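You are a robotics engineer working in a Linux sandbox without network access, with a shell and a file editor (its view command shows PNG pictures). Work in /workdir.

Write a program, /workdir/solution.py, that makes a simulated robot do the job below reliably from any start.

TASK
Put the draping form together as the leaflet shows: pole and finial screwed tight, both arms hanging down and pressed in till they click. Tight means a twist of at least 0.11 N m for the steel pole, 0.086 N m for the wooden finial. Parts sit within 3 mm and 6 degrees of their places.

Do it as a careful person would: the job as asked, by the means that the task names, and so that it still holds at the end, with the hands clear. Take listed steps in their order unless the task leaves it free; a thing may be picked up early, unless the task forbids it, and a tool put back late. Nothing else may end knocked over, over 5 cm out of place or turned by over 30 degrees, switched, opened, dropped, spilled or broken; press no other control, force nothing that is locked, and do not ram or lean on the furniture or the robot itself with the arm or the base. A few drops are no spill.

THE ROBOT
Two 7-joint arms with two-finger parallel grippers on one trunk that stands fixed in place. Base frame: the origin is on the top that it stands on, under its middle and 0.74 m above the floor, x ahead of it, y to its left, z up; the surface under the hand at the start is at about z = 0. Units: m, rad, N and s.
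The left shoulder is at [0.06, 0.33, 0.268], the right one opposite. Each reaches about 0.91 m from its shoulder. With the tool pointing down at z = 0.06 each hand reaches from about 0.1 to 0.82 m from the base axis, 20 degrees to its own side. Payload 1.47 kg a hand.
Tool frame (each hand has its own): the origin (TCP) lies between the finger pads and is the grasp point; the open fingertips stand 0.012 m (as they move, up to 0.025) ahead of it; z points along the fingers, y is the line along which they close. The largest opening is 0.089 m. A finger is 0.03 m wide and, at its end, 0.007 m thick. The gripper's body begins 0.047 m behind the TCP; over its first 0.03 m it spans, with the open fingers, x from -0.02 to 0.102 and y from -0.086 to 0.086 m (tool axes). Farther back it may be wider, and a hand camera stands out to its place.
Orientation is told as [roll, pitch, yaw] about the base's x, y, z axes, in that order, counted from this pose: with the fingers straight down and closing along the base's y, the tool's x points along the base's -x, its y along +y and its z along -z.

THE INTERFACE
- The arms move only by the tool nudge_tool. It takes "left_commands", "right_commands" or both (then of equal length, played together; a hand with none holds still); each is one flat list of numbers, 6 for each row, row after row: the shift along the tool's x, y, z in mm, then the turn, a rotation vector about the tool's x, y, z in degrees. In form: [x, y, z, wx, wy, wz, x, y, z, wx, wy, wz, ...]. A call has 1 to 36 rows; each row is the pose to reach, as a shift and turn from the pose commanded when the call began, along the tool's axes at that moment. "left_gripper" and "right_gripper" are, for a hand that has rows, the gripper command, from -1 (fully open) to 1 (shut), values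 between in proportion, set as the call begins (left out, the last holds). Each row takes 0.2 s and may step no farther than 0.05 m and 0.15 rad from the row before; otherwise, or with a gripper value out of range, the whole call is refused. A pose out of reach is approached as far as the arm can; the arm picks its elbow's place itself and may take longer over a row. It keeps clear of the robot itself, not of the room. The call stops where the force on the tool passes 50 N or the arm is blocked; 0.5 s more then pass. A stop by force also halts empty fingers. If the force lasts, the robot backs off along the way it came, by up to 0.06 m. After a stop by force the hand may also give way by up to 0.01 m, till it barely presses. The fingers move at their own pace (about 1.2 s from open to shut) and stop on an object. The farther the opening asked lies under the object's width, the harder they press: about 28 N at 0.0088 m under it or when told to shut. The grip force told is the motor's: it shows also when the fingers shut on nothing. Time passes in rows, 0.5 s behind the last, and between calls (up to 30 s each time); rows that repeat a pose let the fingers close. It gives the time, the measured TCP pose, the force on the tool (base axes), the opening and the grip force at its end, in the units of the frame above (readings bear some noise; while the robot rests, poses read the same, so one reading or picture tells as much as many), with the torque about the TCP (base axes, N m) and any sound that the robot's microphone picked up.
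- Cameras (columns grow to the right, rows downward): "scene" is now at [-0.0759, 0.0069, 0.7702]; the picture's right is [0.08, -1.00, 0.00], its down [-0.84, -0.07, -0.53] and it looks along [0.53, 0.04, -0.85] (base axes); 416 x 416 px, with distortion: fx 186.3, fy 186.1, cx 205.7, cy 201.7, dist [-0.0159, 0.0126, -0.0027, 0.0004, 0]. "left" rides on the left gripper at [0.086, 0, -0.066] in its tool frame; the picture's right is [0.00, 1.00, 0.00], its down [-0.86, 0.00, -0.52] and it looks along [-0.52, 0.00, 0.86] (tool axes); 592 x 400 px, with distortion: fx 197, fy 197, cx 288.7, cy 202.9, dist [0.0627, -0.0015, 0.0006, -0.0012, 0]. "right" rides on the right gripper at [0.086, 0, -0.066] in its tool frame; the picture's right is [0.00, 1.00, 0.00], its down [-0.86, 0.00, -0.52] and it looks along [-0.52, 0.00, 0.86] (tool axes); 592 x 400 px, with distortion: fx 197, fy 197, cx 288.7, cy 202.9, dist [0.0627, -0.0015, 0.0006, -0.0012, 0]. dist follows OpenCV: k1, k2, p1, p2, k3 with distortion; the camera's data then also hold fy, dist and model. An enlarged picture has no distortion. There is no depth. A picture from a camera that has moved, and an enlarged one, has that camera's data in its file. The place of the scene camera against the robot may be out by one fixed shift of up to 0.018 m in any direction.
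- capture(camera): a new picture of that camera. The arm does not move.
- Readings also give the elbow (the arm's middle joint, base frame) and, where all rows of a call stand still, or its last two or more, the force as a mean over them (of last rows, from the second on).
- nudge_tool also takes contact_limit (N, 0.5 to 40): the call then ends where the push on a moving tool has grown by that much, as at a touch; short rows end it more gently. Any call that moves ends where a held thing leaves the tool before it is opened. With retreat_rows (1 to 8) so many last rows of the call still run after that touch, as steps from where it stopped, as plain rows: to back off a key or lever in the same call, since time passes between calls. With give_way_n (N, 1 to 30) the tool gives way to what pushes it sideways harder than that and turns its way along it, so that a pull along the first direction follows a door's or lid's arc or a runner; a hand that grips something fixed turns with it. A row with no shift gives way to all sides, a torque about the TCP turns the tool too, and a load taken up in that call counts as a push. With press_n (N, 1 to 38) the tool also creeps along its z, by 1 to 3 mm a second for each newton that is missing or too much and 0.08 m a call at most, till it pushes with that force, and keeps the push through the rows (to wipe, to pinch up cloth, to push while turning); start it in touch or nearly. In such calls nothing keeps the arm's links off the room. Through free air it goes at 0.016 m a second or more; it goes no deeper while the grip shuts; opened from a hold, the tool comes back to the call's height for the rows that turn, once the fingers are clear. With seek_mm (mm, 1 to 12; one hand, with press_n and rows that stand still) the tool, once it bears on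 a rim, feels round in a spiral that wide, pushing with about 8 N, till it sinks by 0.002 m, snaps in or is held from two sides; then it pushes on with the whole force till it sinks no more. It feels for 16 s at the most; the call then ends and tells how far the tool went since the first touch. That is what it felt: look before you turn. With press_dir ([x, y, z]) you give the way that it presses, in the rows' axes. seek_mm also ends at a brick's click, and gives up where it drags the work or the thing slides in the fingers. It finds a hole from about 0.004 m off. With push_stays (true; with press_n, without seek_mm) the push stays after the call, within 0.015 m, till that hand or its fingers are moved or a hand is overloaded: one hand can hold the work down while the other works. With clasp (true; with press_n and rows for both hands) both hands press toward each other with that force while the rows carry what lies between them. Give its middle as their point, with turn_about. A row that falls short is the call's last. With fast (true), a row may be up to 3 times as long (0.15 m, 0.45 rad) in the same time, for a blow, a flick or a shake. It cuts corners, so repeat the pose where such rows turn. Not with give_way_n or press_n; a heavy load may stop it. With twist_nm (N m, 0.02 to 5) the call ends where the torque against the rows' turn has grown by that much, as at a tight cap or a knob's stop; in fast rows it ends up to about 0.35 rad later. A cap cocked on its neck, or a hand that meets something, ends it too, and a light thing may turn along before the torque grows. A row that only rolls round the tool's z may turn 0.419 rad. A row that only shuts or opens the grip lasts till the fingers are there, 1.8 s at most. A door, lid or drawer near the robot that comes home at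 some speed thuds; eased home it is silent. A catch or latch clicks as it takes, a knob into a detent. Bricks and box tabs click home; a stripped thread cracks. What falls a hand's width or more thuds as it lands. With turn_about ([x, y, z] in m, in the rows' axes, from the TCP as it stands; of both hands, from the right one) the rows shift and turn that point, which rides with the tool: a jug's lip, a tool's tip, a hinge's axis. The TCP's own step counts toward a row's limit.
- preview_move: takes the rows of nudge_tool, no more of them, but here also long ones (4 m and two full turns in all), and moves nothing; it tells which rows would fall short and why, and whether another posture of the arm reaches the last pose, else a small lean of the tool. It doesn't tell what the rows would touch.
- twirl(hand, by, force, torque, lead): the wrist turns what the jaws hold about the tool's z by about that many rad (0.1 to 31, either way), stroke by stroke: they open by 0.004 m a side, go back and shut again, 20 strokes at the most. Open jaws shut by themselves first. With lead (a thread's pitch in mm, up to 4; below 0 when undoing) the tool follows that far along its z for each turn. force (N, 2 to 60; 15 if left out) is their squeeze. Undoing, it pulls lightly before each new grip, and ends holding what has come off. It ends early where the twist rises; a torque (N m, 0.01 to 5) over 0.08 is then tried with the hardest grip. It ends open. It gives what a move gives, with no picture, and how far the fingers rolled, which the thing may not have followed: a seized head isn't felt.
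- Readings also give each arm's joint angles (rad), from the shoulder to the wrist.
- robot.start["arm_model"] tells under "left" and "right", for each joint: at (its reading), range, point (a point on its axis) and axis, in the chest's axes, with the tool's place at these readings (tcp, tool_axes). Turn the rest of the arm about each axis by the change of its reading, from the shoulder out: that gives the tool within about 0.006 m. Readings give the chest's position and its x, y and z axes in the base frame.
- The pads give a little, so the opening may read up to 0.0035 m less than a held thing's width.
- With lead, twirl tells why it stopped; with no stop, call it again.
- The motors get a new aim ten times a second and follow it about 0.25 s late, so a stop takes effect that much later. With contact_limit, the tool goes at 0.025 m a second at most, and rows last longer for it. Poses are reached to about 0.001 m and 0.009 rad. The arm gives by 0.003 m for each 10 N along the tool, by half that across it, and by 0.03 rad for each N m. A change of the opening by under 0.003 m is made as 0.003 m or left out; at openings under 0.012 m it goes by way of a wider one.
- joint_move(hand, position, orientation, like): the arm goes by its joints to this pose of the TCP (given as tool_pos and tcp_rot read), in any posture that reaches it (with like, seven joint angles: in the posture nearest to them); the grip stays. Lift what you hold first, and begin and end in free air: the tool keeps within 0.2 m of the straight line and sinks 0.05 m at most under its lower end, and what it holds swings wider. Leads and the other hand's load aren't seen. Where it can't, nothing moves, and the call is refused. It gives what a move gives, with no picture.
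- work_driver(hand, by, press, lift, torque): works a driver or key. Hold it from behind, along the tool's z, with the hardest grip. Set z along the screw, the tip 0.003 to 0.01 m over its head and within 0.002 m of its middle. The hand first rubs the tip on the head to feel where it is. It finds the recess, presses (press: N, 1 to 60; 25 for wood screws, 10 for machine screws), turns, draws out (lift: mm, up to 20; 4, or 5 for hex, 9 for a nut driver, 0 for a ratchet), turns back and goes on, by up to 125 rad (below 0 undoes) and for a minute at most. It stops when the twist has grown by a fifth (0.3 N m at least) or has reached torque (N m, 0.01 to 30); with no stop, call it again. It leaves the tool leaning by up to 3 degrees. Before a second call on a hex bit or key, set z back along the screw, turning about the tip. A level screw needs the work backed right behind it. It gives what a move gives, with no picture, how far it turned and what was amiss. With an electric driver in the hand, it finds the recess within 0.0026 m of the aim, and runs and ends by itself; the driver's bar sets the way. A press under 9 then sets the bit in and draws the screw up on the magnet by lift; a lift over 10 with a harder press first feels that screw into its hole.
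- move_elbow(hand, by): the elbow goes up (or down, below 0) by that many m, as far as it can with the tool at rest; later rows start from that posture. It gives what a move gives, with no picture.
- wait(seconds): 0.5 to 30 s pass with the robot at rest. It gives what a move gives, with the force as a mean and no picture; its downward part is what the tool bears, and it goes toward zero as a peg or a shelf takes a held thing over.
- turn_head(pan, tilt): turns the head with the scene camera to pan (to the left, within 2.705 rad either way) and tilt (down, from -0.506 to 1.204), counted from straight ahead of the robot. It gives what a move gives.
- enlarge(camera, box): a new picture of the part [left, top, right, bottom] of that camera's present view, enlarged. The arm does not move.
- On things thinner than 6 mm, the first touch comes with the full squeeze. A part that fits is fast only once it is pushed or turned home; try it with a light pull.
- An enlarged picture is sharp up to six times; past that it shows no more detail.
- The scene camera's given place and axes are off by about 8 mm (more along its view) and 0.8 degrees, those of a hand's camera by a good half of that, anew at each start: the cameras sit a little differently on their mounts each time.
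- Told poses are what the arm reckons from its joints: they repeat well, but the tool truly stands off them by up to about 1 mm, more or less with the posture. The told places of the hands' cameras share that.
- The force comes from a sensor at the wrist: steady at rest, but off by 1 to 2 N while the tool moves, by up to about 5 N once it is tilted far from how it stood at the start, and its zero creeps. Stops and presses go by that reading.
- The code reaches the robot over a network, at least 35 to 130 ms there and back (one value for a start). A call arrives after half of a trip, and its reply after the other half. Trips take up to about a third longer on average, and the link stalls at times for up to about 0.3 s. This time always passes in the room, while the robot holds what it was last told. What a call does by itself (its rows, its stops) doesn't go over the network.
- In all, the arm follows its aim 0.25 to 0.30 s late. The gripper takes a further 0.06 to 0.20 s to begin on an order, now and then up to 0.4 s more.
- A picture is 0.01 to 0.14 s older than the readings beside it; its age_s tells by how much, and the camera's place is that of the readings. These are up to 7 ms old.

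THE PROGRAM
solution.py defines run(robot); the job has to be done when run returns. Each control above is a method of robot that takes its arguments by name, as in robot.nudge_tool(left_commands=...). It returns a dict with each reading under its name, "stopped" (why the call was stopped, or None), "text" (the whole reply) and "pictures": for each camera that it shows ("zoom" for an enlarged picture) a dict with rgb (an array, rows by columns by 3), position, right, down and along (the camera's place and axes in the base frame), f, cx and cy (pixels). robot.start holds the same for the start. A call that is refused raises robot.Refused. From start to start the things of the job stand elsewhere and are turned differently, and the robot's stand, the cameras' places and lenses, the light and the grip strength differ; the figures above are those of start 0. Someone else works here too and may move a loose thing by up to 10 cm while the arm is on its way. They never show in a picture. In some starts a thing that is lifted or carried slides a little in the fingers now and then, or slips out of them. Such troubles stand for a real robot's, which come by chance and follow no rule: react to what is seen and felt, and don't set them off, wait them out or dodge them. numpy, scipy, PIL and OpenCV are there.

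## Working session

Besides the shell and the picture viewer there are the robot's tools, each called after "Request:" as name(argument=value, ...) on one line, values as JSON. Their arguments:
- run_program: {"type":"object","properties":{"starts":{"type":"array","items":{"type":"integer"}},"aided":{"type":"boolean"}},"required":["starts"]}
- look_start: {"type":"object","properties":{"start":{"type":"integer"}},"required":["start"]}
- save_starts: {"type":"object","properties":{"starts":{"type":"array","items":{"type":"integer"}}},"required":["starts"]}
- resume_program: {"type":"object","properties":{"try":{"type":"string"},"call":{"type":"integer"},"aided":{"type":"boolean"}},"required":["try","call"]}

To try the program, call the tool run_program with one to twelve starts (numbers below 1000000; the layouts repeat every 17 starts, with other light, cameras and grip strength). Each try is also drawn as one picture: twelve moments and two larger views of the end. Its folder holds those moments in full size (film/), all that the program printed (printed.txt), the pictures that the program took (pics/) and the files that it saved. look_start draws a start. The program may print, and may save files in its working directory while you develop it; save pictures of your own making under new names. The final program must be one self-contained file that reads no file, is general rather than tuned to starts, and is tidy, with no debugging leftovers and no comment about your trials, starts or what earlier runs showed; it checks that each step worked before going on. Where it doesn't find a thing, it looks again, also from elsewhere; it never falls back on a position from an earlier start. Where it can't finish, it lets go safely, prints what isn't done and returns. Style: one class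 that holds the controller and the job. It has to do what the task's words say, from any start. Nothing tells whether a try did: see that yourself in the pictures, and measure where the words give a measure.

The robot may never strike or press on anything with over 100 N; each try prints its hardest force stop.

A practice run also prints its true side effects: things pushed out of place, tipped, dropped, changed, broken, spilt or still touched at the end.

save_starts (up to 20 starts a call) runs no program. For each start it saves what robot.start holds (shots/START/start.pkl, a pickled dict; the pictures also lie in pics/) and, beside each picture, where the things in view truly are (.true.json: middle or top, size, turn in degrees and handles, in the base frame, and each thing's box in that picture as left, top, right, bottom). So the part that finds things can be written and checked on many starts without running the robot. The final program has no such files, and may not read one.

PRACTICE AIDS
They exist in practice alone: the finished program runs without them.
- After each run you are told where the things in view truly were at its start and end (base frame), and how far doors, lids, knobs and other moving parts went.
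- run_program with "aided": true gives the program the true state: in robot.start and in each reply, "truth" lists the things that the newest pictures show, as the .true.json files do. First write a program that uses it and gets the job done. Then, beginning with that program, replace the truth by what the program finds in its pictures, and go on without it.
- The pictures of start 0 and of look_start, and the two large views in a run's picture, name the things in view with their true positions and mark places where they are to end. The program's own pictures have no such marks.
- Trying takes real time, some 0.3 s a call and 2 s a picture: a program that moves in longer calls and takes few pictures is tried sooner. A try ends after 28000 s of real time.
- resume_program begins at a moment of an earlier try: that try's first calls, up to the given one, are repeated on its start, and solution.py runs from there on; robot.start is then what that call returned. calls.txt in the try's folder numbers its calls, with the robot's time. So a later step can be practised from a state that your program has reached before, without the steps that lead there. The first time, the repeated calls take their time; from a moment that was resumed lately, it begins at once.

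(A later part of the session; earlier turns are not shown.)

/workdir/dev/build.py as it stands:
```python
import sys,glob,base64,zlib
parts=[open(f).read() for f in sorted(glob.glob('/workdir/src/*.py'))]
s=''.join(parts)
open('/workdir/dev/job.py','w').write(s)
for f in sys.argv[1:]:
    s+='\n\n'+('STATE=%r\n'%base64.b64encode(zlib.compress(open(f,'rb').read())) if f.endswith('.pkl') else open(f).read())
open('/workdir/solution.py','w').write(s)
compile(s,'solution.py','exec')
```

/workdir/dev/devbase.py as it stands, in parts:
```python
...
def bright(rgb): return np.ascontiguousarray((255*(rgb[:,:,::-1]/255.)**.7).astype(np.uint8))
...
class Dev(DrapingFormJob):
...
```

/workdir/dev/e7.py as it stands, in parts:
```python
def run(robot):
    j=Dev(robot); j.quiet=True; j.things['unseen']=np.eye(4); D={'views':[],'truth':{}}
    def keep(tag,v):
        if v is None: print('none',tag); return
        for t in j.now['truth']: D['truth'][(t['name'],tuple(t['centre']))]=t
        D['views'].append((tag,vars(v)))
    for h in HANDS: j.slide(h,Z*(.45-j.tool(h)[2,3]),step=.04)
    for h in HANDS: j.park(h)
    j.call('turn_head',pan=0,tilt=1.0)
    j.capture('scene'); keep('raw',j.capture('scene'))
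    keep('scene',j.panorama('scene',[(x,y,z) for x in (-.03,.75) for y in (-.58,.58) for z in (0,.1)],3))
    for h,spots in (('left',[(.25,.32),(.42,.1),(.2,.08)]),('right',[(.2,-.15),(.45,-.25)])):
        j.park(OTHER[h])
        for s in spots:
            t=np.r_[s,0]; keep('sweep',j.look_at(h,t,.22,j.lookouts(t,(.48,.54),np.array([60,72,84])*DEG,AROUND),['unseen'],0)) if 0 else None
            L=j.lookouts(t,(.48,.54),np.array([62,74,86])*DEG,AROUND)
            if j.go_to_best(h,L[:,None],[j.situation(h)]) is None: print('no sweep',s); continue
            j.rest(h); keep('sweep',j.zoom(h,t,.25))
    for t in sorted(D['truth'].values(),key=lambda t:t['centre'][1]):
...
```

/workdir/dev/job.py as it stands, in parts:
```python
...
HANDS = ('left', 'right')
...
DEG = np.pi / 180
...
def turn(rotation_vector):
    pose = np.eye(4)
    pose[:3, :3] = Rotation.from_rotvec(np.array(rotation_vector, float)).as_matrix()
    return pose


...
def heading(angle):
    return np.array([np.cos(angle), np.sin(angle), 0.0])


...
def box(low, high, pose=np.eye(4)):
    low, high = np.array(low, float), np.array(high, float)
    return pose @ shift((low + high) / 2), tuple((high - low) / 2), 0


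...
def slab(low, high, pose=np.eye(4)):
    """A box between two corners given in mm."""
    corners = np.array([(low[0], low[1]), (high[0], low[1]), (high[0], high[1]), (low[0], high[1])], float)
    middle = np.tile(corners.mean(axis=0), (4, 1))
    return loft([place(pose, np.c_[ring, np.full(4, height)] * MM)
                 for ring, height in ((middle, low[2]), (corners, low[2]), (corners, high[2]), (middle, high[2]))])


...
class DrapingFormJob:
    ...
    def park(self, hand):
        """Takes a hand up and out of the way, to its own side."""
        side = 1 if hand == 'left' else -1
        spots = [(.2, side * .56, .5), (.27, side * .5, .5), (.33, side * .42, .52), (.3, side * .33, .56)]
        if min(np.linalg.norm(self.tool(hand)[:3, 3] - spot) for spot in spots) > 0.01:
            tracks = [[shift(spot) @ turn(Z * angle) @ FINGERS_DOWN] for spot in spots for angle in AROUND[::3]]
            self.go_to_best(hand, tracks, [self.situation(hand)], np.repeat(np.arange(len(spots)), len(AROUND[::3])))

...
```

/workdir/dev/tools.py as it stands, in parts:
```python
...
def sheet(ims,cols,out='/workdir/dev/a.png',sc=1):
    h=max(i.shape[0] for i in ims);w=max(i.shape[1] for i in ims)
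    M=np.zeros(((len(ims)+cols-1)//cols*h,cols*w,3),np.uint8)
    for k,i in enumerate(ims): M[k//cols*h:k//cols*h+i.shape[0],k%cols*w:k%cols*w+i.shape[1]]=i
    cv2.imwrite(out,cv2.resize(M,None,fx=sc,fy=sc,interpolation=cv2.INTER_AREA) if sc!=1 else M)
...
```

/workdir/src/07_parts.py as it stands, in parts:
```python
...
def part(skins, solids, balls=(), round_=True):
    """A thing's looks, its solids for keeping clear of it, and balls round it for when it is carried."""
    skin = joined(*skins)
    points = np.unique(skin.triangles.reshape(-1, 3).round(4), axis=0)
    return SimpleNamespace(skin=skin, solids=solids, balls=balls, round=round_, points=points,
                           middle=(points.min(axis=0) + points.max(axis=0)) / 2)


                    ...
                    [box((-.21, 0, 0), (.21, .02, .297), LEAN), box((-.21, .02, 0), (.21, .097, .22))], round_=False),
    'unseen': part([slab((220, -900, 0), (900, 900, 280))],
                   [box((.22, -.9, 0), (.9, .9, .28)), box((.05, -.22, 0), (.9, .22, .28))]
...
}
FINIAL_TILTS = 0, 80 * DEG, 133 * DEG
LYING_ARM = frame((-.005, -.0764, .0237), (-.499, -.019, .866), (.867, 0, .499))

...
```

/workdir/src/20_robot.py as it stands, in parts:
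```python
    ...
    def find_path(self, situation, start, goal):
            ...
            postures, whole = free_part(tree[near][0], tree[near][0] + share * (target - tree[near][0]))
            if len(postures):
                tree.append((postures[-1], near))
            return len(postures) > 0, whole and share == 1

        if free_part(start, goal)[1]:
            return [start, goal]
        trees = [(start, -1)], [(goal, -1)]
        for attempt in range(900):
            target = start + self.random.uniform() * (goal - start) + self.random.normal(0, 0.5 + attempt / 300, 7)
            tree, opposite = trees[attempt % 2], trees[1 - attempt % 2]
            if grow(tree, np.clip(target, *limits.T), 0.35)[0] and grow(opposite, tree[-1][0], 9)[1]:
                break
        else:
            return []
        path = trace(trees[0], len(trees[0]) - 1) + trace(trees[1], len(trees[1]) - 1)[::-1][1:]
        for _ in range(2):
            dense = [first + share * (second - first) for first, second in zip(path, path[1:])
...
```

View /workdir/dev/b.png

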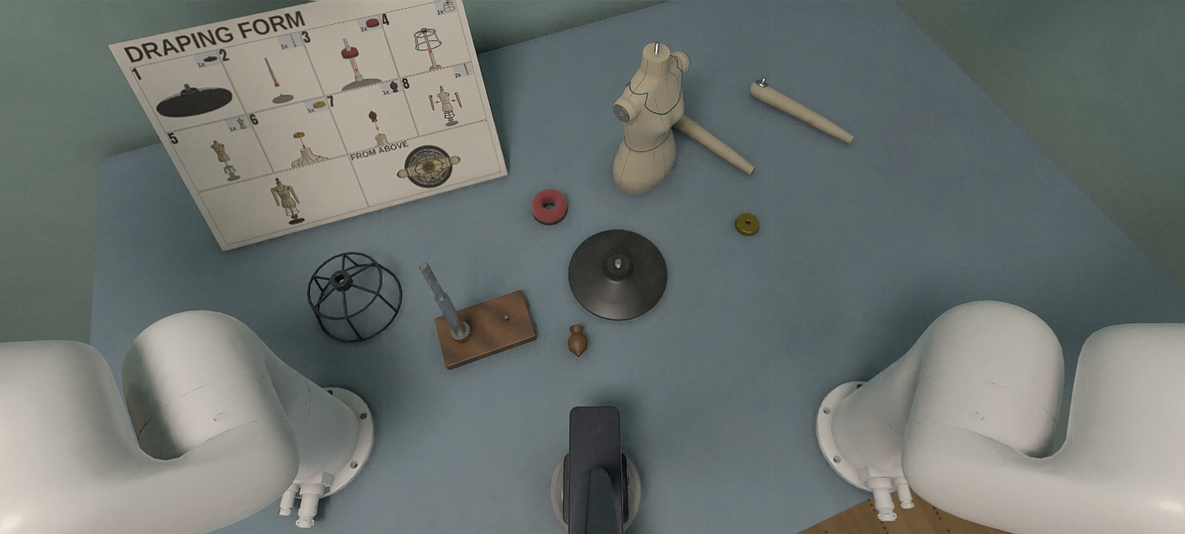

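View /workdir/dev/a.png

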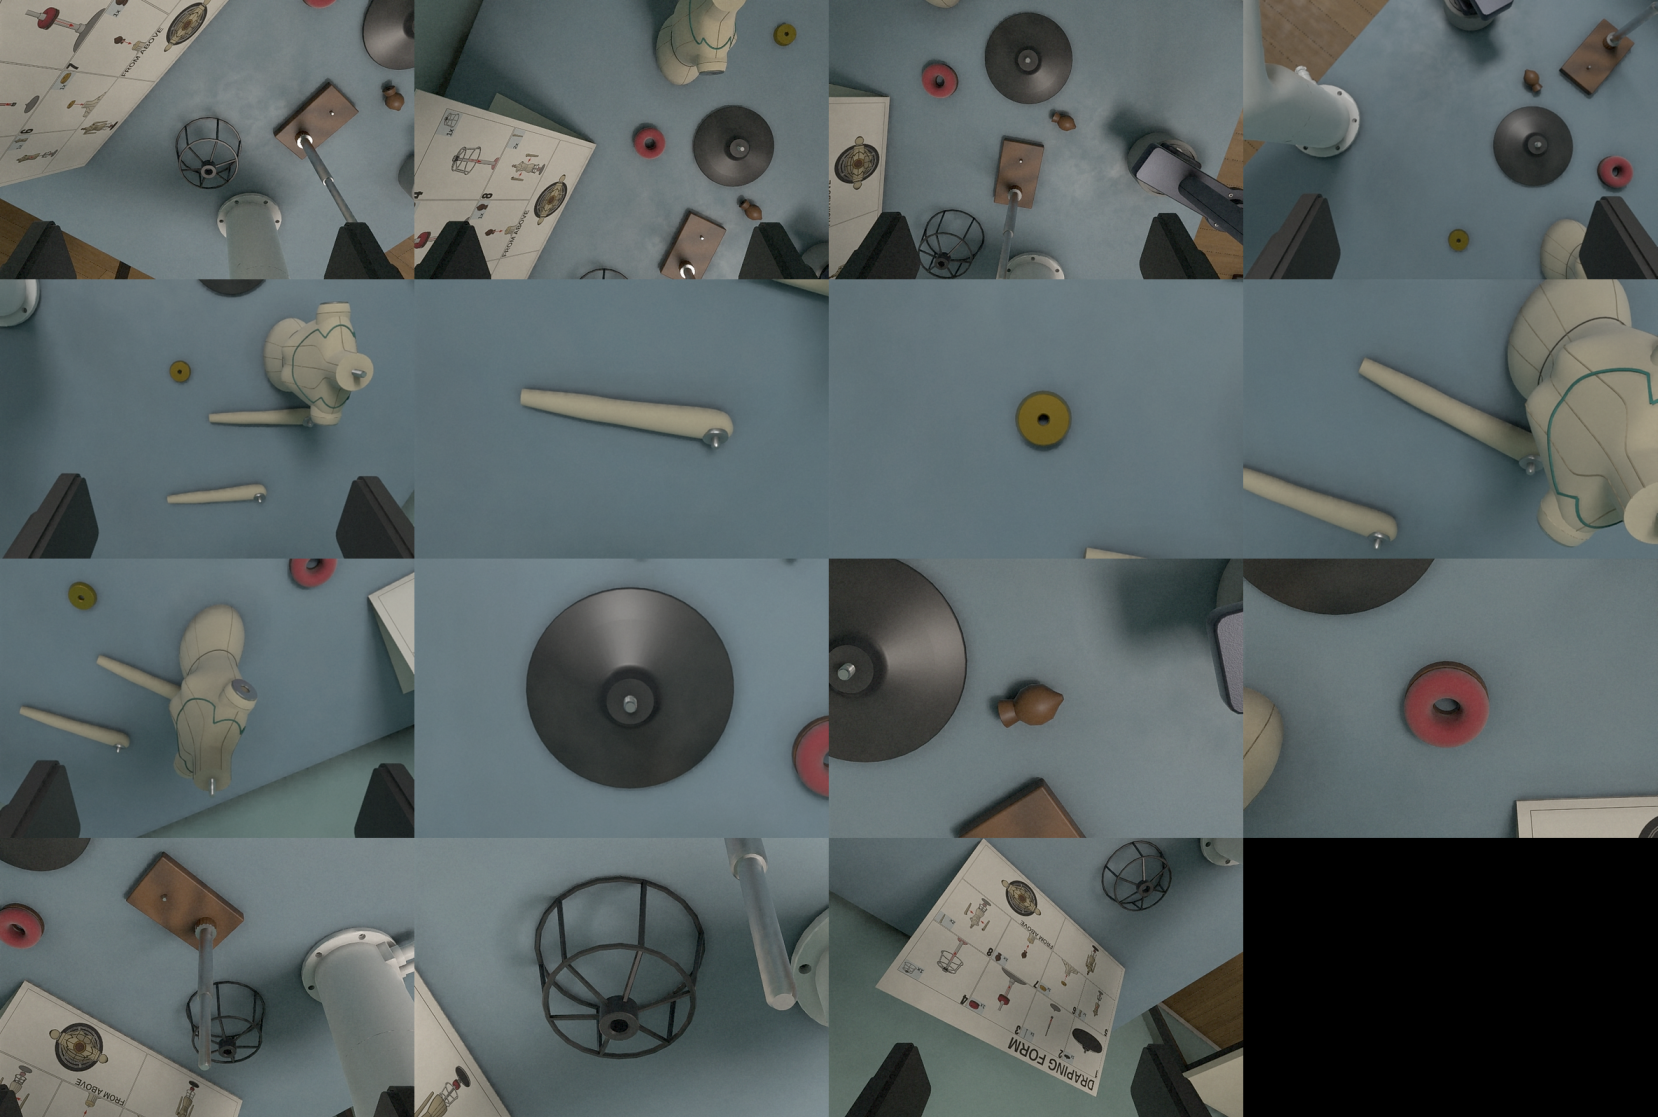

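```bash
cd /workdir; python3 - <<'EOF'
p='src/07_parts.py'; s=open(p).read()
a=s.index("    'unseen': part("); b=s.index("}\nFINIAL_TILTS")
s=s[:a]+"""    'unseen': part([slab((250, -900, 0), (900, 900, 280))], [box((.25, -.9, 0), (.9, .9, .27)), box((.05, -.11, 0), (.9, .11, .24))]),
"""+s[b:]
open(p,'w').write(s)
p='src/20_robot.py'; s=open(p).read()
s=s.replace("for attempt in range(900):","for attempt in range(500):").replace("0.5 + attempt / 300","0.5 + attempt / 200")
open(p,'w').write(s)
p='dev/e7.py'; s=open(p).read()
s=s.replace("""    for h in HANDS: j.park(h)
""","""    for a in (-30,0,30):
        far=max((c@heading(a*DEG)+r).max() for c,r in map(j.standing_balls,HANDS))
        j.walls.append(box((max(.64,far+.03),-2,0),(2,2,2),turn(Z*a*DEG)))
    for h in HANDS: j.park(h)
""").replace("for z in (0,.1)],3","for z in (0,.2)],3")
open(p,'w').write(s)
EOF
python3 dev/build.py dev/devbase.py dev/e7.py
```

```text
(no output)
```

Request:
run_program(starts=[18,21,23,24,30,33], aided=true)

```text
start 18: the program ran to its end; ended at 75 s after 65 calls; force stops 0; side effects: none; picture: runs/023_start18/film.png
truly, at the start (base frame, m): cast iron foot middle [0.283, 0.123, 0.022], turned -177.0 degrees; ring pincushion middle [0.409, 0.193, 0.012], turned -77.0 degrees; skirt cage middle [0.401, 0.407, 0.039], turned -98.0 degrees; linen torso middle [0.264, -0.075, 0.131], turned -119.0 degrees; neck plate middle [0.123, -0.035, 0.005], turned -103.0 degrees; steel pole middle [0.244, 0.361, 0.119], turned -116.0 degrees; wooden finial middle [0.144, 0.079, 0.015], turned 69.0 degrees; padded arm middle [0.212, -0.294, 0.016], turned 100.0 degrees; padded arm middle [0.089, -0.169, 0.016], turned 78.0 degrees; draping form leaflet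 middle [0.628, 0.2, 0.133], turned -114.0 degrees; peg block middle [0.231, 0.334, 0.015], turned -116.0 degrees
truly, at the end (base frame, m): cast iron foot middle [0.283, 0.123, 0.022], turned -177.0 degrees; ring pincushion middle [0.409, 0.193, 0.012], turned -77.0 degrees; skirt cage middle [0.401, 0.407, 0.039], turned -98.0 degrees; linen torso middle [0.264, -0.075, 0.131], turned -119.0 degrees; neck plate middle [0.123, -0.035, 0.005], turned -103.0 degrees; steel pole middle [0.244, 0.361, 0.119], turned -116.0 degrees; wooden finial middle [0.144, 0.079, 0.015], turned 69.0 degrees; padded arm middle [0.212, -0.294, 0.016], turned 100.0 degrees; padded arm middle [0.089, -0.169, 0.016], turned 78.0 degrees; peg block middle [0.231, 0.334, 0.015], turned -116.0 degrees

start 21: the program ran to its end; ended at 65 s after 62 calls; force stops 0; side effects: none; picture: runs/023_start21/film.png
truly, at the start (base frame, m): cast iron foot middle [0.308, 0.157, 0.022], turned 129.0 degrees; ring pincushion middle [0.403, 0.336, 0.012], turned -118.0 degrees; skirt cage middle [0.438, 0.492, 0.039], turned -89.0 degrees; linen torso middle [0.399, -0.057, 0.131], turned 104.0 degrees; neck plate middle [0.17, 0.094, 0.005], turned 179.0 degrees; steel pole middle [0.269, 0.4, 0.119], turned -128.0 degrees; padded arm middle [0.149, -0.192, 0.016], turned 90.0 degrees; padded arm middle [0.238, -0.133, 0.016], turned 30.0 degrees; draping form leaflet middle [0.678, 0.25, 0.133], turned -114.0 degrees; peg block middle [0.251, 0.376, 0.015], turned -128.0 degrees
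truly, at the end (base frame, m): cast iron foot middle [0.308, 0.157, 0.022], turned 129.0 degrees; ring pincushion middle [0.403, 0.336, 0.012], turned -118.0 degrees; skirt cage middle [0.438, 0.492, 0.039], turned -89.0 degrees; linen torso middle [0.399, -0.057, 0.131], turned 104.0 degrees; neck plate middle [0.17, 0.094, 0.005], turned 179.0 degrees; steel pole middle [0.269, 0.4, 0.119], turned -128.0 degrees; wooden finial middle [0.203, 0.41, 0.013], turned 92.0 degrees; padded arm middle [0.149, -0.192, 0.016], turned 90.0 degrees; padded arm middle [0.238, -0.133, 0.016], turned 30.0 degrees; peg block middle [0.251, 0.376, 0.015], turned -128.0 degrees; draping form leaflet middle [0.678, 0.25, 0.133], turned -114.0 degrees

start 23: the program ran to its end; ended at 68 s after 65 calls; force stops 0; side effects: none; picture: runs/023_start23/film.png
truly, at the start (base frame, m): cast iron foot middle [0.176, 0.084, 0.022], turned -94.0 degrees; ring pincushion middle [0.377, 0.151, 0.012], turned -116.0 degrees; skirt cage middle [0.409, 0.381, 0.039], turned -135.0 degrees; linen torso middle [0.367, -0.108, 0.131], turned -105.0 degrees; neck plate middle [0.144, -0.045, 0.005], turned 148.0 degrees; steel pole middle [0.246, 0.294, 0.119], turned -137.0 degrees; wooden finial middle [0.187, 0.364, 0.013], turned -17.0 degrees; padded arm middle [0.112, -0.236, 0.016], turned 81.0 degrees; padded arm middle [0.185, -0.156, 0.016], turned 94.0 degrees; draping form leaflet middle [0.628, 0.2, 0.133], turned -114.0 degrees; peg block middle [0.224, 0.273, 0.015], turned -137.0 degrees
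truly, at the end (base frame, m): cast iron foot middle [0.176, 0.084, 0.022], turned -94.0 degrees; ring pincushion middle [0.377, 0.151, 0.012], turned -116.0 degrees; skirt cage middle [0.409, 0.381, 0.039], turned -135.0 degrees; linen torso middle [0.367, -0.108, 0.131], turned -105.0 degrees; neck plate middle [0.144, -0.045, 0.005], turned 148.0 degrees; steel pole middle [0.246, 0.294, 0.119], turned -137.0 degrees; wooden finial middle [0.187, 0.364, 0.013], turned -17.0 degrees; padded arm middle [0.112, -0.236, 0.016], turned 81.0 degrees; padded arm middle [0.185, -0.156, 0.016], turned 94.0 degrees; peg block middle [0.224, 0.273, 0.015], turned -137.0 degrees

start 24: the program ran to its end; ended at 68 s after 61 calls; force stops 0; side effects: none; picture: runs/023_start24/film.png
truly, at the start (base frame, m): cast iron foot middle [0.35, 0.102, 0.022], turned -86.0 degrees; ring pincushion middle [0.271, 0.462, 0.012], turned 163.0 degrees; skirt cage middle [0.501, 0.416, 0.039], turned -114.0 degrees; linen torso middle [0.451, -0.097, 0.131], turned 17.0 degrees; neck plate middle [0.191, 0.187, 0.005], turned 3.0 degrees; steel pole middle [0.351, 0.326, 0.119], turned -129.0 degrees; wooden finial middle [0.191, 0.108, 0.015], turned 58.0 degrees; padded arm middle [0.191, -0.167, 0.016], turned 88.0 degrees; padded arm middle [0.196, -0.099, 0.016], turned 87.0 degrees; peg block middle [0.332, 0.303, 0.015], turned -129.0 degrees; draping form leaflet middle [0.65, 0.35, 0.133], turned -100.0 degrees
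truly, at the end (base frame, m): cast iron foot middle [0.35, 0.102, 0.022], turned -86.0 degrees; ring pincushion middle [0.271, 0.462, 0.012], turned 163.0 degrees; skirt cage middle [0.501, 0.416, 0.039], turned -114.0 degrees; linen torso middle [0.451, -0.097, 0.131], turned 17.0 degrees; neck plate middle [0.191, 0.187, 0.005], turned 3.0 degrees; steel pole middle [0.351, 0.326, 0.119], turned -129.0 degrees; wooden finial middle [0.191, 0.108, 0.015], turned 58.0 degrees; padded arm middle [0.191, -0.167, 0.016], turned 88.0 degrees; padded arm middle [0.196, -0.099, 0.016], turned 87.0 degrees; peg block middle [0.332, 0.303, 0.015], turned -129.0 degrees; draping form leaflet middle [0.65, 0.35, 0.133], turned -100.0 degrees

start 30: the program ran to its end; ended at 67 s after 61 calls; force stops 0; side effects: none; picture: runs/023_start30/film.png
truly, at the start (base frame, m): cast iron foot middle [0.204, 0.064, 0.022], turned 147.0 degrees; ring pincushion middle [0.431, -0.018, 0.012], turned -178.0 degrees; skirt cage middle [0.419, 0.403, 0.039], turned -87.0 degrees; linen torso middle [0.416, -0.205, 0.131], turned 125.0 degrees; neck plate middle [0.421, 0.065, 0.005], turned 19.0 degrees; steel pole middle [0.275, 0.304, 0.119], turned -125.0 degrees; wooden finial middle [0.291, 0.226, 0.015], turned 108.0 degrees; padded arm middle [0.075, -0.181, 0.016], turned 28.0 degrees; padded arm middle [0.185, -0.205, 0.016], turned 56.0 degrees; peg block middle [0.258, 0.28, 0.015], turned -125.0 degrees; draping form leaflet middle [0.677, 0.15, 0.133], turned -114.0 degrees
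truly, at the end (base frame, m): cast iron foot middle [0.204, 0.064, 0.022], turned 147.0 degrees; ring pincushion middle [0.431, -0.018, 0.012], turned -178.0 degrees; skirt cage middle [0.419, 0.403, 0.039], turned -87.0 degrees; linen torso middle [0.416, -0.205, 0.131], turned 125.0 degrees; neck plate middle [0.421, 0.065, 0.005], turned 19.0 degrees; steel pole middle [0.275, 0.304, 0.119], turned -125.0 degrees; wooden finial middle [0.291, 0.226, 0.015], turned 108.0 degrees; padded arm middle [0.075, -0.181, 0.016], turned 28.0 degrees; padded arm middle [0.185, -0.205, 0.016], turned 56.0 degrees; peg block middle [0.258, 0.28, 0.015], turned -125.0 degrees; draping form leaflet middle [0.677, 0.15, 0.133], turned -114.0 degrees

start 33: the program ran to its end; ended at 65 s after 61 calls; force stops 0; side effects: none; picture: runs/023_start33/film.png
truly, at the start (base frame, m): cast iron foot middle [0.171, 0.086, 0.022], turned 73.0 degrees; ring pincushion middle [0.406, 0.254, 0.012], turned -150.0 degrees; skirt cage middle [0.485, 0.423, 0.039], turned -121.0 degrees; linen torso middle [0.431, -0.05, 0.131], turned 28.0 degrees; neck plate middle [0.189, 0.252, 0.005], turned 15.0 degrees; steel pole middle [0.303, 0.401, 0.119], turned -103.0 degrees; wooden finial middle [0.198, 0.253, 0.022], turned 92.0 degrees; padded arm middle [0.149, -0.123, 0.016], turned 95.0 degrees; padded arm middle [0.339, -0.168, 0.016], turned 83.0 degrees; peg block middle [0.297, 0.372, 0.015], turned -103.0 degrees
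truly, at the end (base frame, m): cast iron foot middle [0.171, 0.086, 0.022], turned 73.0 degrees; ring pincushion middle [0.406, 0.254, 0.012], turned -150.0 degrees; skirt cage middle [0.485, 0.423, 0.039], turned -121.0 degrees; linen torso middle [0.431, -0.05, 0.131], turned 28.0 degrees; neck plate middle [0.189, 0.252, 0.005], turned 15.0 degrees; steel pole middle [0.303, 0.401, 0.119], turned -103.0 degrees; wooden finial middle [0.198, 0.253, 0.022], turned 92.0 degrees; padded arm middle [0.149, -0.123, 0.016], turned 95.0 degrees; padded arm middle [0.339, -0.168, 0.016], turned 83.0 degrees; peg block middle [0.297, 0.372, 0.015], turned -103.0 degrees; draping form leaflet middle [0.698, 0.316, 0.133], turned -112.0 degrees
```

Request:
run_program(starts=[19,20,22,25,27,29,31,32], aided=true)

```text
start 19: the program ran to its end; ended at 64 s after 62 calls; force stops 0; side effects: none; picture: runs/024_start19/film.png
truly, at the start (base frame, m): cast iron foot middle [0.392, -0.026, 0.022], turned 30.0 degrees; ring pincushion middle [0.309, 0.176, 0.012], turned -51.0 degrees; skirt cage middle [0.24, 0.307, 0.039], turned -79.0 degrees; linen torso middle [0.604, -0.119, 0.131], turned 0.0 degrees; neck plate middle [0.253, -0.067, 0.005], turned -113.0 degrees; steel pole middle [0.211, 0.127, 0.119], turned -75.0 degrees; wooden finial middle [0.283, 0.078, 0.013], turned 3.0 degrees; padded arm middle [0.527, -0.385, 0.016], turned 124.0 degrees; padded arm middle [0.408, -0.308, 0.016], turned 110.0 degrees; draping form leaflet middle [0.458, 0.354, 0.133], turned -60.0 degrees; peg block middle [0.218, 0.098, 0.015], turned -75.0 degrees
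truly, at the end (base frame, m): cast iron foot middle [0.392, -0.026, 0.022], turned 30.0 degrees; ring pincushion middle [0.309, 0.176, 0.012], turned -51.0 degrees; skirt cage middle [0.24, 0.307, 0.039], turned -79.0 degrees; linen torso middle [0.604, -0.119, 0.131], turned 0.0 degrees; neck plate middle [0.253, -0.067, 0.005], turned -113.0 degrees; steel pole middle [0.211, 0.127, 0.119], turned -75.0 degrees; wooden finial middle [0.283, 0.078, 0.013], turned 3.0 degrees; padded arm middle [0.527, -0.385, 0.016], turned 124.0 degrees; padded arm middle [0.408, -0.308, 0.016], turned 110.0 degrees; draping form leaflet middle [0.458, 0.354, 0.133], turned -60.0 degrees

start 20: the program ran to its end; ended at 78 s after 66 calls; force stops 0; side effects: none; picture: runs/024_start20/film.png
truly, at the start (base frame, m): cast iron foot middle [0.259, -0.057, 0.022], turned 156.0 degrees; ring pincushion middle [0.289, 0.16, 0.012], turned -64.0 degrees; skirt cage middle [0.212, 0.265, 0.039], turned -52.0 degrees; linen torso middle [0.497, -0.044, 0.131], turned -72.0 degrees; neck plate middle [0.209, -0.234, 0.005], turned 37.0 degrees; steel pole middle [0.147, 0.129, 0.119], turned -64.0 degrees; wooden finial middle [0.383, 0.124, 0.013], turned -22.0 degrees; padded arm middle [0.553, -0.253, 0.016], turned 95.0 degrees; padded arm middle [0.396, -0.202, 0.016], turned 101.0 degrees; draping form leaflet middle [0.453, 0.374, 0.133], turned -69.0 degrees; peg block middle [0.16, 0.102, 0.015], turned -64.0 degrees
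truly, at the end (base frame, m): cast iron foot middle [0.259, -0.057, 0.022], turned 156.0 degrees; ring pincushion middle [0.289, 0.16, 0.012], turned -64.0 degrees; skirt cage middle [0.212, 0.265, 0.039], turned -52.0 degrees; linen torso middle [0.497, -0.044, 0.131], turned -72.0 degrees; neck plate middle [0.209, -0.234, 0.005], turned 37.0 degrees; steel pole middle [0.147, 0.129, 0.119], turned -64.0 degrees; wooden finial middle [0.383, 0.124, 0.013], turned -22.0 degrees; padded arm middle [0.553, -0.253, 0.016], turned 95.0 degrees; padded arm middle [0.396, -0.202, 0.016], turned 101.0 degrees; draping form leaflet middle [0.453, 0.374, 0.133], turned -69.0 degrees

start 22: the program ran to its end; ended at 70 s after 61 calls; force stops 0; side effects: none; picture: runs/024_start22/film.png
truly, at the start (base frame, m): cast iron foot middle [0.252, -0.086, 0.022], turned 31.0 degrees; ring pincushion middle [0.254, 0.113, 0.012], turned -44.0 degrees; skirt cage middle [0.233, 0.311, 0.039], turned -73.0 degrees; linen torso middle [0.525, -0.103, 0.131], turned -58.0 degrees; neck plate middle [0.353, -0.172, 0.005], turned 89.0 degrees; steel pole middle [0.147, 0.097, 0.119], turned -86.0 degrees; wooden finial middle [0.365, 0.047, 0.015], turned -120.0 degrees; padded arm middle [0.523, -0.36, 0.016], turned 92.0 degrees; padded arm middle [0.357, -0.332, 0.016], turned 122.0 degrees; draping form leaflet middle [0.514, 0.303, 0.133], turned -69.0 degrees; peg block middle [0.149, 0.067, 0.015], turned -86.0 degrees
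truly, at the end (base frame, m): cast iron foot middle [0.252, -0.086, 0.022], turned 31.0 degrees; ring pincushion middle [0.254, 0.113, 0.012], turned -44.0 degrees; skirt cage middle [0.233, 0.311, 0.039], turned -73.0 degrees; linen torso middle [0.525, -0.103, 0.131], turned -58.0 degrees; neck plate middle [0.353, -0.172, 0.005], turned 89.0 degrees; steel pole middle [0.147, 0.097, 0.119], turned -86.0 degrees; wooden finial middle [0.365, 0.047, 0.015], turned -120.0 degrees; padded arm middle [0.523, -0.36, 0.016], turned 92.0 degrees; padded arm middle [0.357, -0.332, 0.016], turned 122.0 degrees; draping form leaflet middle [0.514, 0.303, 0.133], turned -69.0 degrees

start 25: the program ran to its end; ended at 60 s after 61 calls; force stops 0; side effects: none; picture: runs/024_start25/film.png
truly, at the start (base frame, m): cast iron foot middle [0.219, 0.166, 0.022], turned -160.0 degrees; ring pincushion middle [0.235, 0.4, 0.012], turned -179.0 degrees; skirt cage middle [0.499, 0.443, 0.039], turned -111.0 degrees; linen torso middle [0.398, 0.036, 0.131], turned -101.0 degrees; neck plate middle [0.423, 0.169, 0.005], turned 52.0 degrees; steel pole middle [0.365, 0.404, 0.119], turned -109.0 degrees; wooden finial middle [0.149, 0.031, 0.015], turned 56.0 degrees; padded arm middle [0.089, -0.162, 0.016], turned 61.0 degrees; padded arm middle [0.287, -0.17, 0.016], turned 53.0 degrees; peg block middle [0.355, 0.375, 0.015], turned -109.0 degrees; draping form leaflet middle [0.669, 0.275, 0.133], turned -109.0 degrees
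truly, at the end (base frame, m): cast iron foot middle [0.219, 0.166, 0.022], turned -160.0 degrees; ring pincushion middle [0.235, 0.4, 0.012], turned -179.0 degrees; skirt cage middle [0.499, 0.443, 0.039], turned -111.0 degrees; linen torso middle [0.398, 0.036, 0.131], turned -101.0 degrees; neck plate middle [0.423, 0.169, 0.005], turned 52.0 degrees; steel pole middle [0.365, 0.404, 0.119], turned -109.0 degrees; wooden finial middle [0.149, 0.031, 0.015], turned 56.0 degrees; padded arm middle [0.089, -0.162, 0.016], turned 61.0 degrees; padded arm middle [0.287, -0.17, 0.016], turned 53.0 degrees; draping form leaflet middle [0.669, 0.275, 0.133], turned -109.0 degrees; peg block middle [0.355, 0.375, 0.015], turned -109.0 degrees

start 27: the program ran to its end; ended at 73 s after 66 calls; force stops 0; side effects: none; picture: runs/024_start27/film.png
truly, at the start (base frame, m): cast iron foot middle [0.188, -0.13, 0.022], turned 68.0 degrees; ring pincushion middle [0.398, -0.001, 0.012], turned -177.0 degrees; skirt cage middle [0.186, 0.255, 0.039], turned -83.0 degrees; linen torso middle [0.518, -0.11, 0.131], turned -66.0 degrees; neck plate middle [0.253, -0.289, 0.005], turned -78.0 degrees; steel pole middle [0.109, 0.119, 0.119], turned -78.0 degrees; wooden finial middle [0.214, 0.047, 0.013], turned -104.0 degrees; padded arm middle [0.464, -0.392, 0.016], turned 69.0 degrees; padded arm middle [0.449, -0.259, 0.016], turned 88.0 degrees; draping form leaflet middle [0.514, 0.303, 0.133], turned -69.0 degrees
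truly, at the end (base frame, m): cast iron foot middle [0.188, -0.13, 0.022], turned 68.0 degrees; ring pincushion middle [0.398, -0.001, 0.012], turned -177.0 degrees; skirt cage middle [0.186, 0.255, 0.039], turned -83.0 degrees; linen torso middle [0.518, -0.11, 0.131], turned -66.0 degrees; neck plate middle [0.253, -0.289, 0.005], turned -78.0 degrees; steel pole middle [0.109, 0.119, 0.119], turned -78.0 degrees; wooden finial middle [0.214, 0.047, 0.013], turned -104.0 degrees; padded arm middle [0.464, -0.392, 0.016], turned 69.0 degrees; padded arm middle [0.449, -0.259, 0.016], turned 88.0 degrees; draping form leaflet middle [0.514, 0.303, 0.133], turned -69.0 degrees

start 29: the program ran to its end; ended at 75 s after 61 calls; force stops 0; side effects: none; picture: runs/024_start29/film.png
truly, at the start (base frame, m): cast iron foot middle [0.168, 0.111, 0.022], turned -85.0 degrees; ring pincushion middle [0.393, 0.217, 0.012], turned -101.0 degrees; skirt cage middle [0.448, 0.41, 0.039], turned -103.0 degrees; linen torso middle [0.437, -0.048, 0.131], turned 126.0 degrees; neck plate middle [0.233, -0.023, 0.005], turned 19.0 degrees; steel pole middle [0.272, 0.369, 0.119], turned -113.0 degrees; wooden finial middle [0.308, 0.223, 0.015], turned -8.0 degrees; padded arm middle [0.203, -0.209, 0.016], turned 87.0 degrees; padded arm middle [0.258, -0.169, 0.016], turned 73.0 degrees; peg block middle [0.26, 0.341, 0.015], turned -113.0 degrees; draping form leaflet middle [0.69, 0.29, 0.133], turned -117.0 degrees
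truly, at the end (base frame, m): cast iron foot middle [0.168, 0.111, 0.022], turned -85.0 degrees; ring pincushion middle [0.393, 0.217, 0.012], turned -101.0 degrees; skirt cage middle [0.448, 0.41, 0.039], turned -103.0 degrees; linen torso middle [0.437, -0.048, 0.131], turned 126.0 degrees; neck plate middle [0.233, -0.023, 0.005], turned 19.0 degrees; steel pole middle [0.272, 0.369, 0.119], turned -113.0 degrees; wooden finial middle [0.308, 0.223, 0.015], turned -8.0 degrees; padded arm middle [0.203, -0.209, 0.016], turned 87.0 degrees; padded arm middle [0.258, -0.169, 0.016], turned 73.0 degrees; peg block middle [0.26, 0.341, 0.015], turned -113.0 degrees

start 31: the program ran to its end; ended at 65 s after 64 calls; force stops 0; side effects: none; picture: runs/024_start31/film.png
truly, at the start (base frame, m): cast iron foot middle [0.355, -0.089, 0.022], turned 45.0 degrees; ring pincushion middle [0.33, 0.06, 0.012], turned -41.0 degrees; skirt cage middle [0.245, 0.161, 0.039], turned -49.0 degrees; linen torso middle [0.562, -0.181, 0.131], turned -49.0 degrees; neck plate middle [0.214, -0.176, 0.005], turned 151.0 degrees; steel pole middle [0.173, 0.006, 0.119], turned -82.0 degrees; wooden finial middle [0.171, 0.071, 0.015], turned 5.0 degrees; padded arm middle [0.464, -0.459, 0.016], turned 80.0 degrees; padded arm middle [0.358, -0.345, 0.016], turned 113.0 degrees; draping form leaflet middle [0.505, 0.246, 0.133], turned -69.0 degrees; peg block middle [0.177, -0.024, 0.015], turned -82.0 degrees
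truly, at the end (base frame, m): cast iron foot middle [0.355, -0.089, 0.022], turned 45.0 degrees; ring pincushion middle [0.33, 0.06, 0.012], turned -41.0 degrees; skirt cage middle [0.245, 0.161, 0.039], turned -49.0 degrees; linen torso middle [0.562, -0.181, 0.131], turned -49.0 degrees; neck plate middle [0.214, -0.176, 0.005], turned 151.0 degrees; steel pole middle [0.173, 0.006, 0.119], turned -82.0 degrees; wooden finial middle [0.171, 0.071, 0.015], turned 5.0 degrees; padded arm middle [0.464, -0.459, 0.016], turned 80.0 degrees; padded arm middle [0.358, -0.345, 0.016], turned 113.0 degrees; draping form leaflet middle [0.505, 0.246, 0.133], turned -69.0 degrees

start 32: the program ran to its end; ended at 68 s after 65 calls; force stops 0; side effects: none; picture: runs/024_start32/film.png
truly, at the start (base frame, m): cast iron foot middle [0.364, -0.08, 0.022], turned 131.0 degrees; ring pincushion middle [0.296, 0.087, 0.012], turned -165.0 degrees; skirt cage middle [0.222, 0.196, 0.039], turned -37.0 degrees; linen torso middle [0.598, -0.102, 0.131], turned -141.0 degrees; neck plate middle [0.426, 0.083, 0.005], turned -93.0 degrees; steel pole middle [0.129, 0.027, 0.119], turned -45.0 degrees; wooden finial middle [0.497, 0.017, 0.015], turned -47.0 degrees; padded arm middle [0.455, -0.405, 0.016], turned 77.0 degrees; padded arm middle [0.396, -0.223, 0.016], turned 129.0 degrees; draping form leaflet middle [0.434, 0.37, 0.133], turned -60.0 degrees; peg block middle [0.15, 0.005, 0.015], turned -45.0 degrees
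truly, at the end (base frame, m): cast iron foot middle [0.364, -0.08, 0.022], turned 131.0 degrees; ring pincushion middle [0.296, 0.087, 0.012], turned -165.0 degrees; skirt cage middle [0.222, 0.196, 0.039], turned -37.0 degrees; linen torso middle [0.598, -0.102, 0.131], turned -141.0 degrees; neck plate middle [0.426, 0.083, 0.005], turned -93.0 degrees; steel pole middle [0.129, 0.027, 0.119], turned -45.0 degrees; wooden finial middle [0.497, 0.017, 0.015], turned -47.0 degrees; padded arm middle [0.455, -0.405, 0.016], turned 77.0 degrees; padded arm middle [0.396, -0.223, 0.016], turned 129.0 degrees; draping form leaflet middle [0.434, 0.37, 0.133], turned -60.0 degrees
```

```bash
cd /workdir; cat > dev/data.py <<'EOF'
exec(open('/workdir/dev/tools.py').read())
import glob
RUNS=['runs/022_start17']+sorted(glob.glob('runs/023_*')+glob.glob('runs/024_*'))
def load(r):
    D=pickle.load(open(r+'/data.pkl','rb')); j=Dev(SimpleNamespace(start=D['start'])); j.quiet=True
    T=[]
    for t in D['truth'].values():
        if not any(u['name']==t['name'] and np.linalg.norm(np.array(u['centre'])-t['centre'])<.01 for u in T): T.append(t)
    return j,[(t,SimpleNamespace(**v)) for t,v in D['views']],T
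EOF
cat > dev/t10.py <<'EOF'
exec(open('/workdir/dev/data.py').read())
sheet([bright(load(r)[1][1][1].rgb) for r in RUNS],3,sc=.45)
EOF
python3 dev/t10.py
```

```text
(no output)
```

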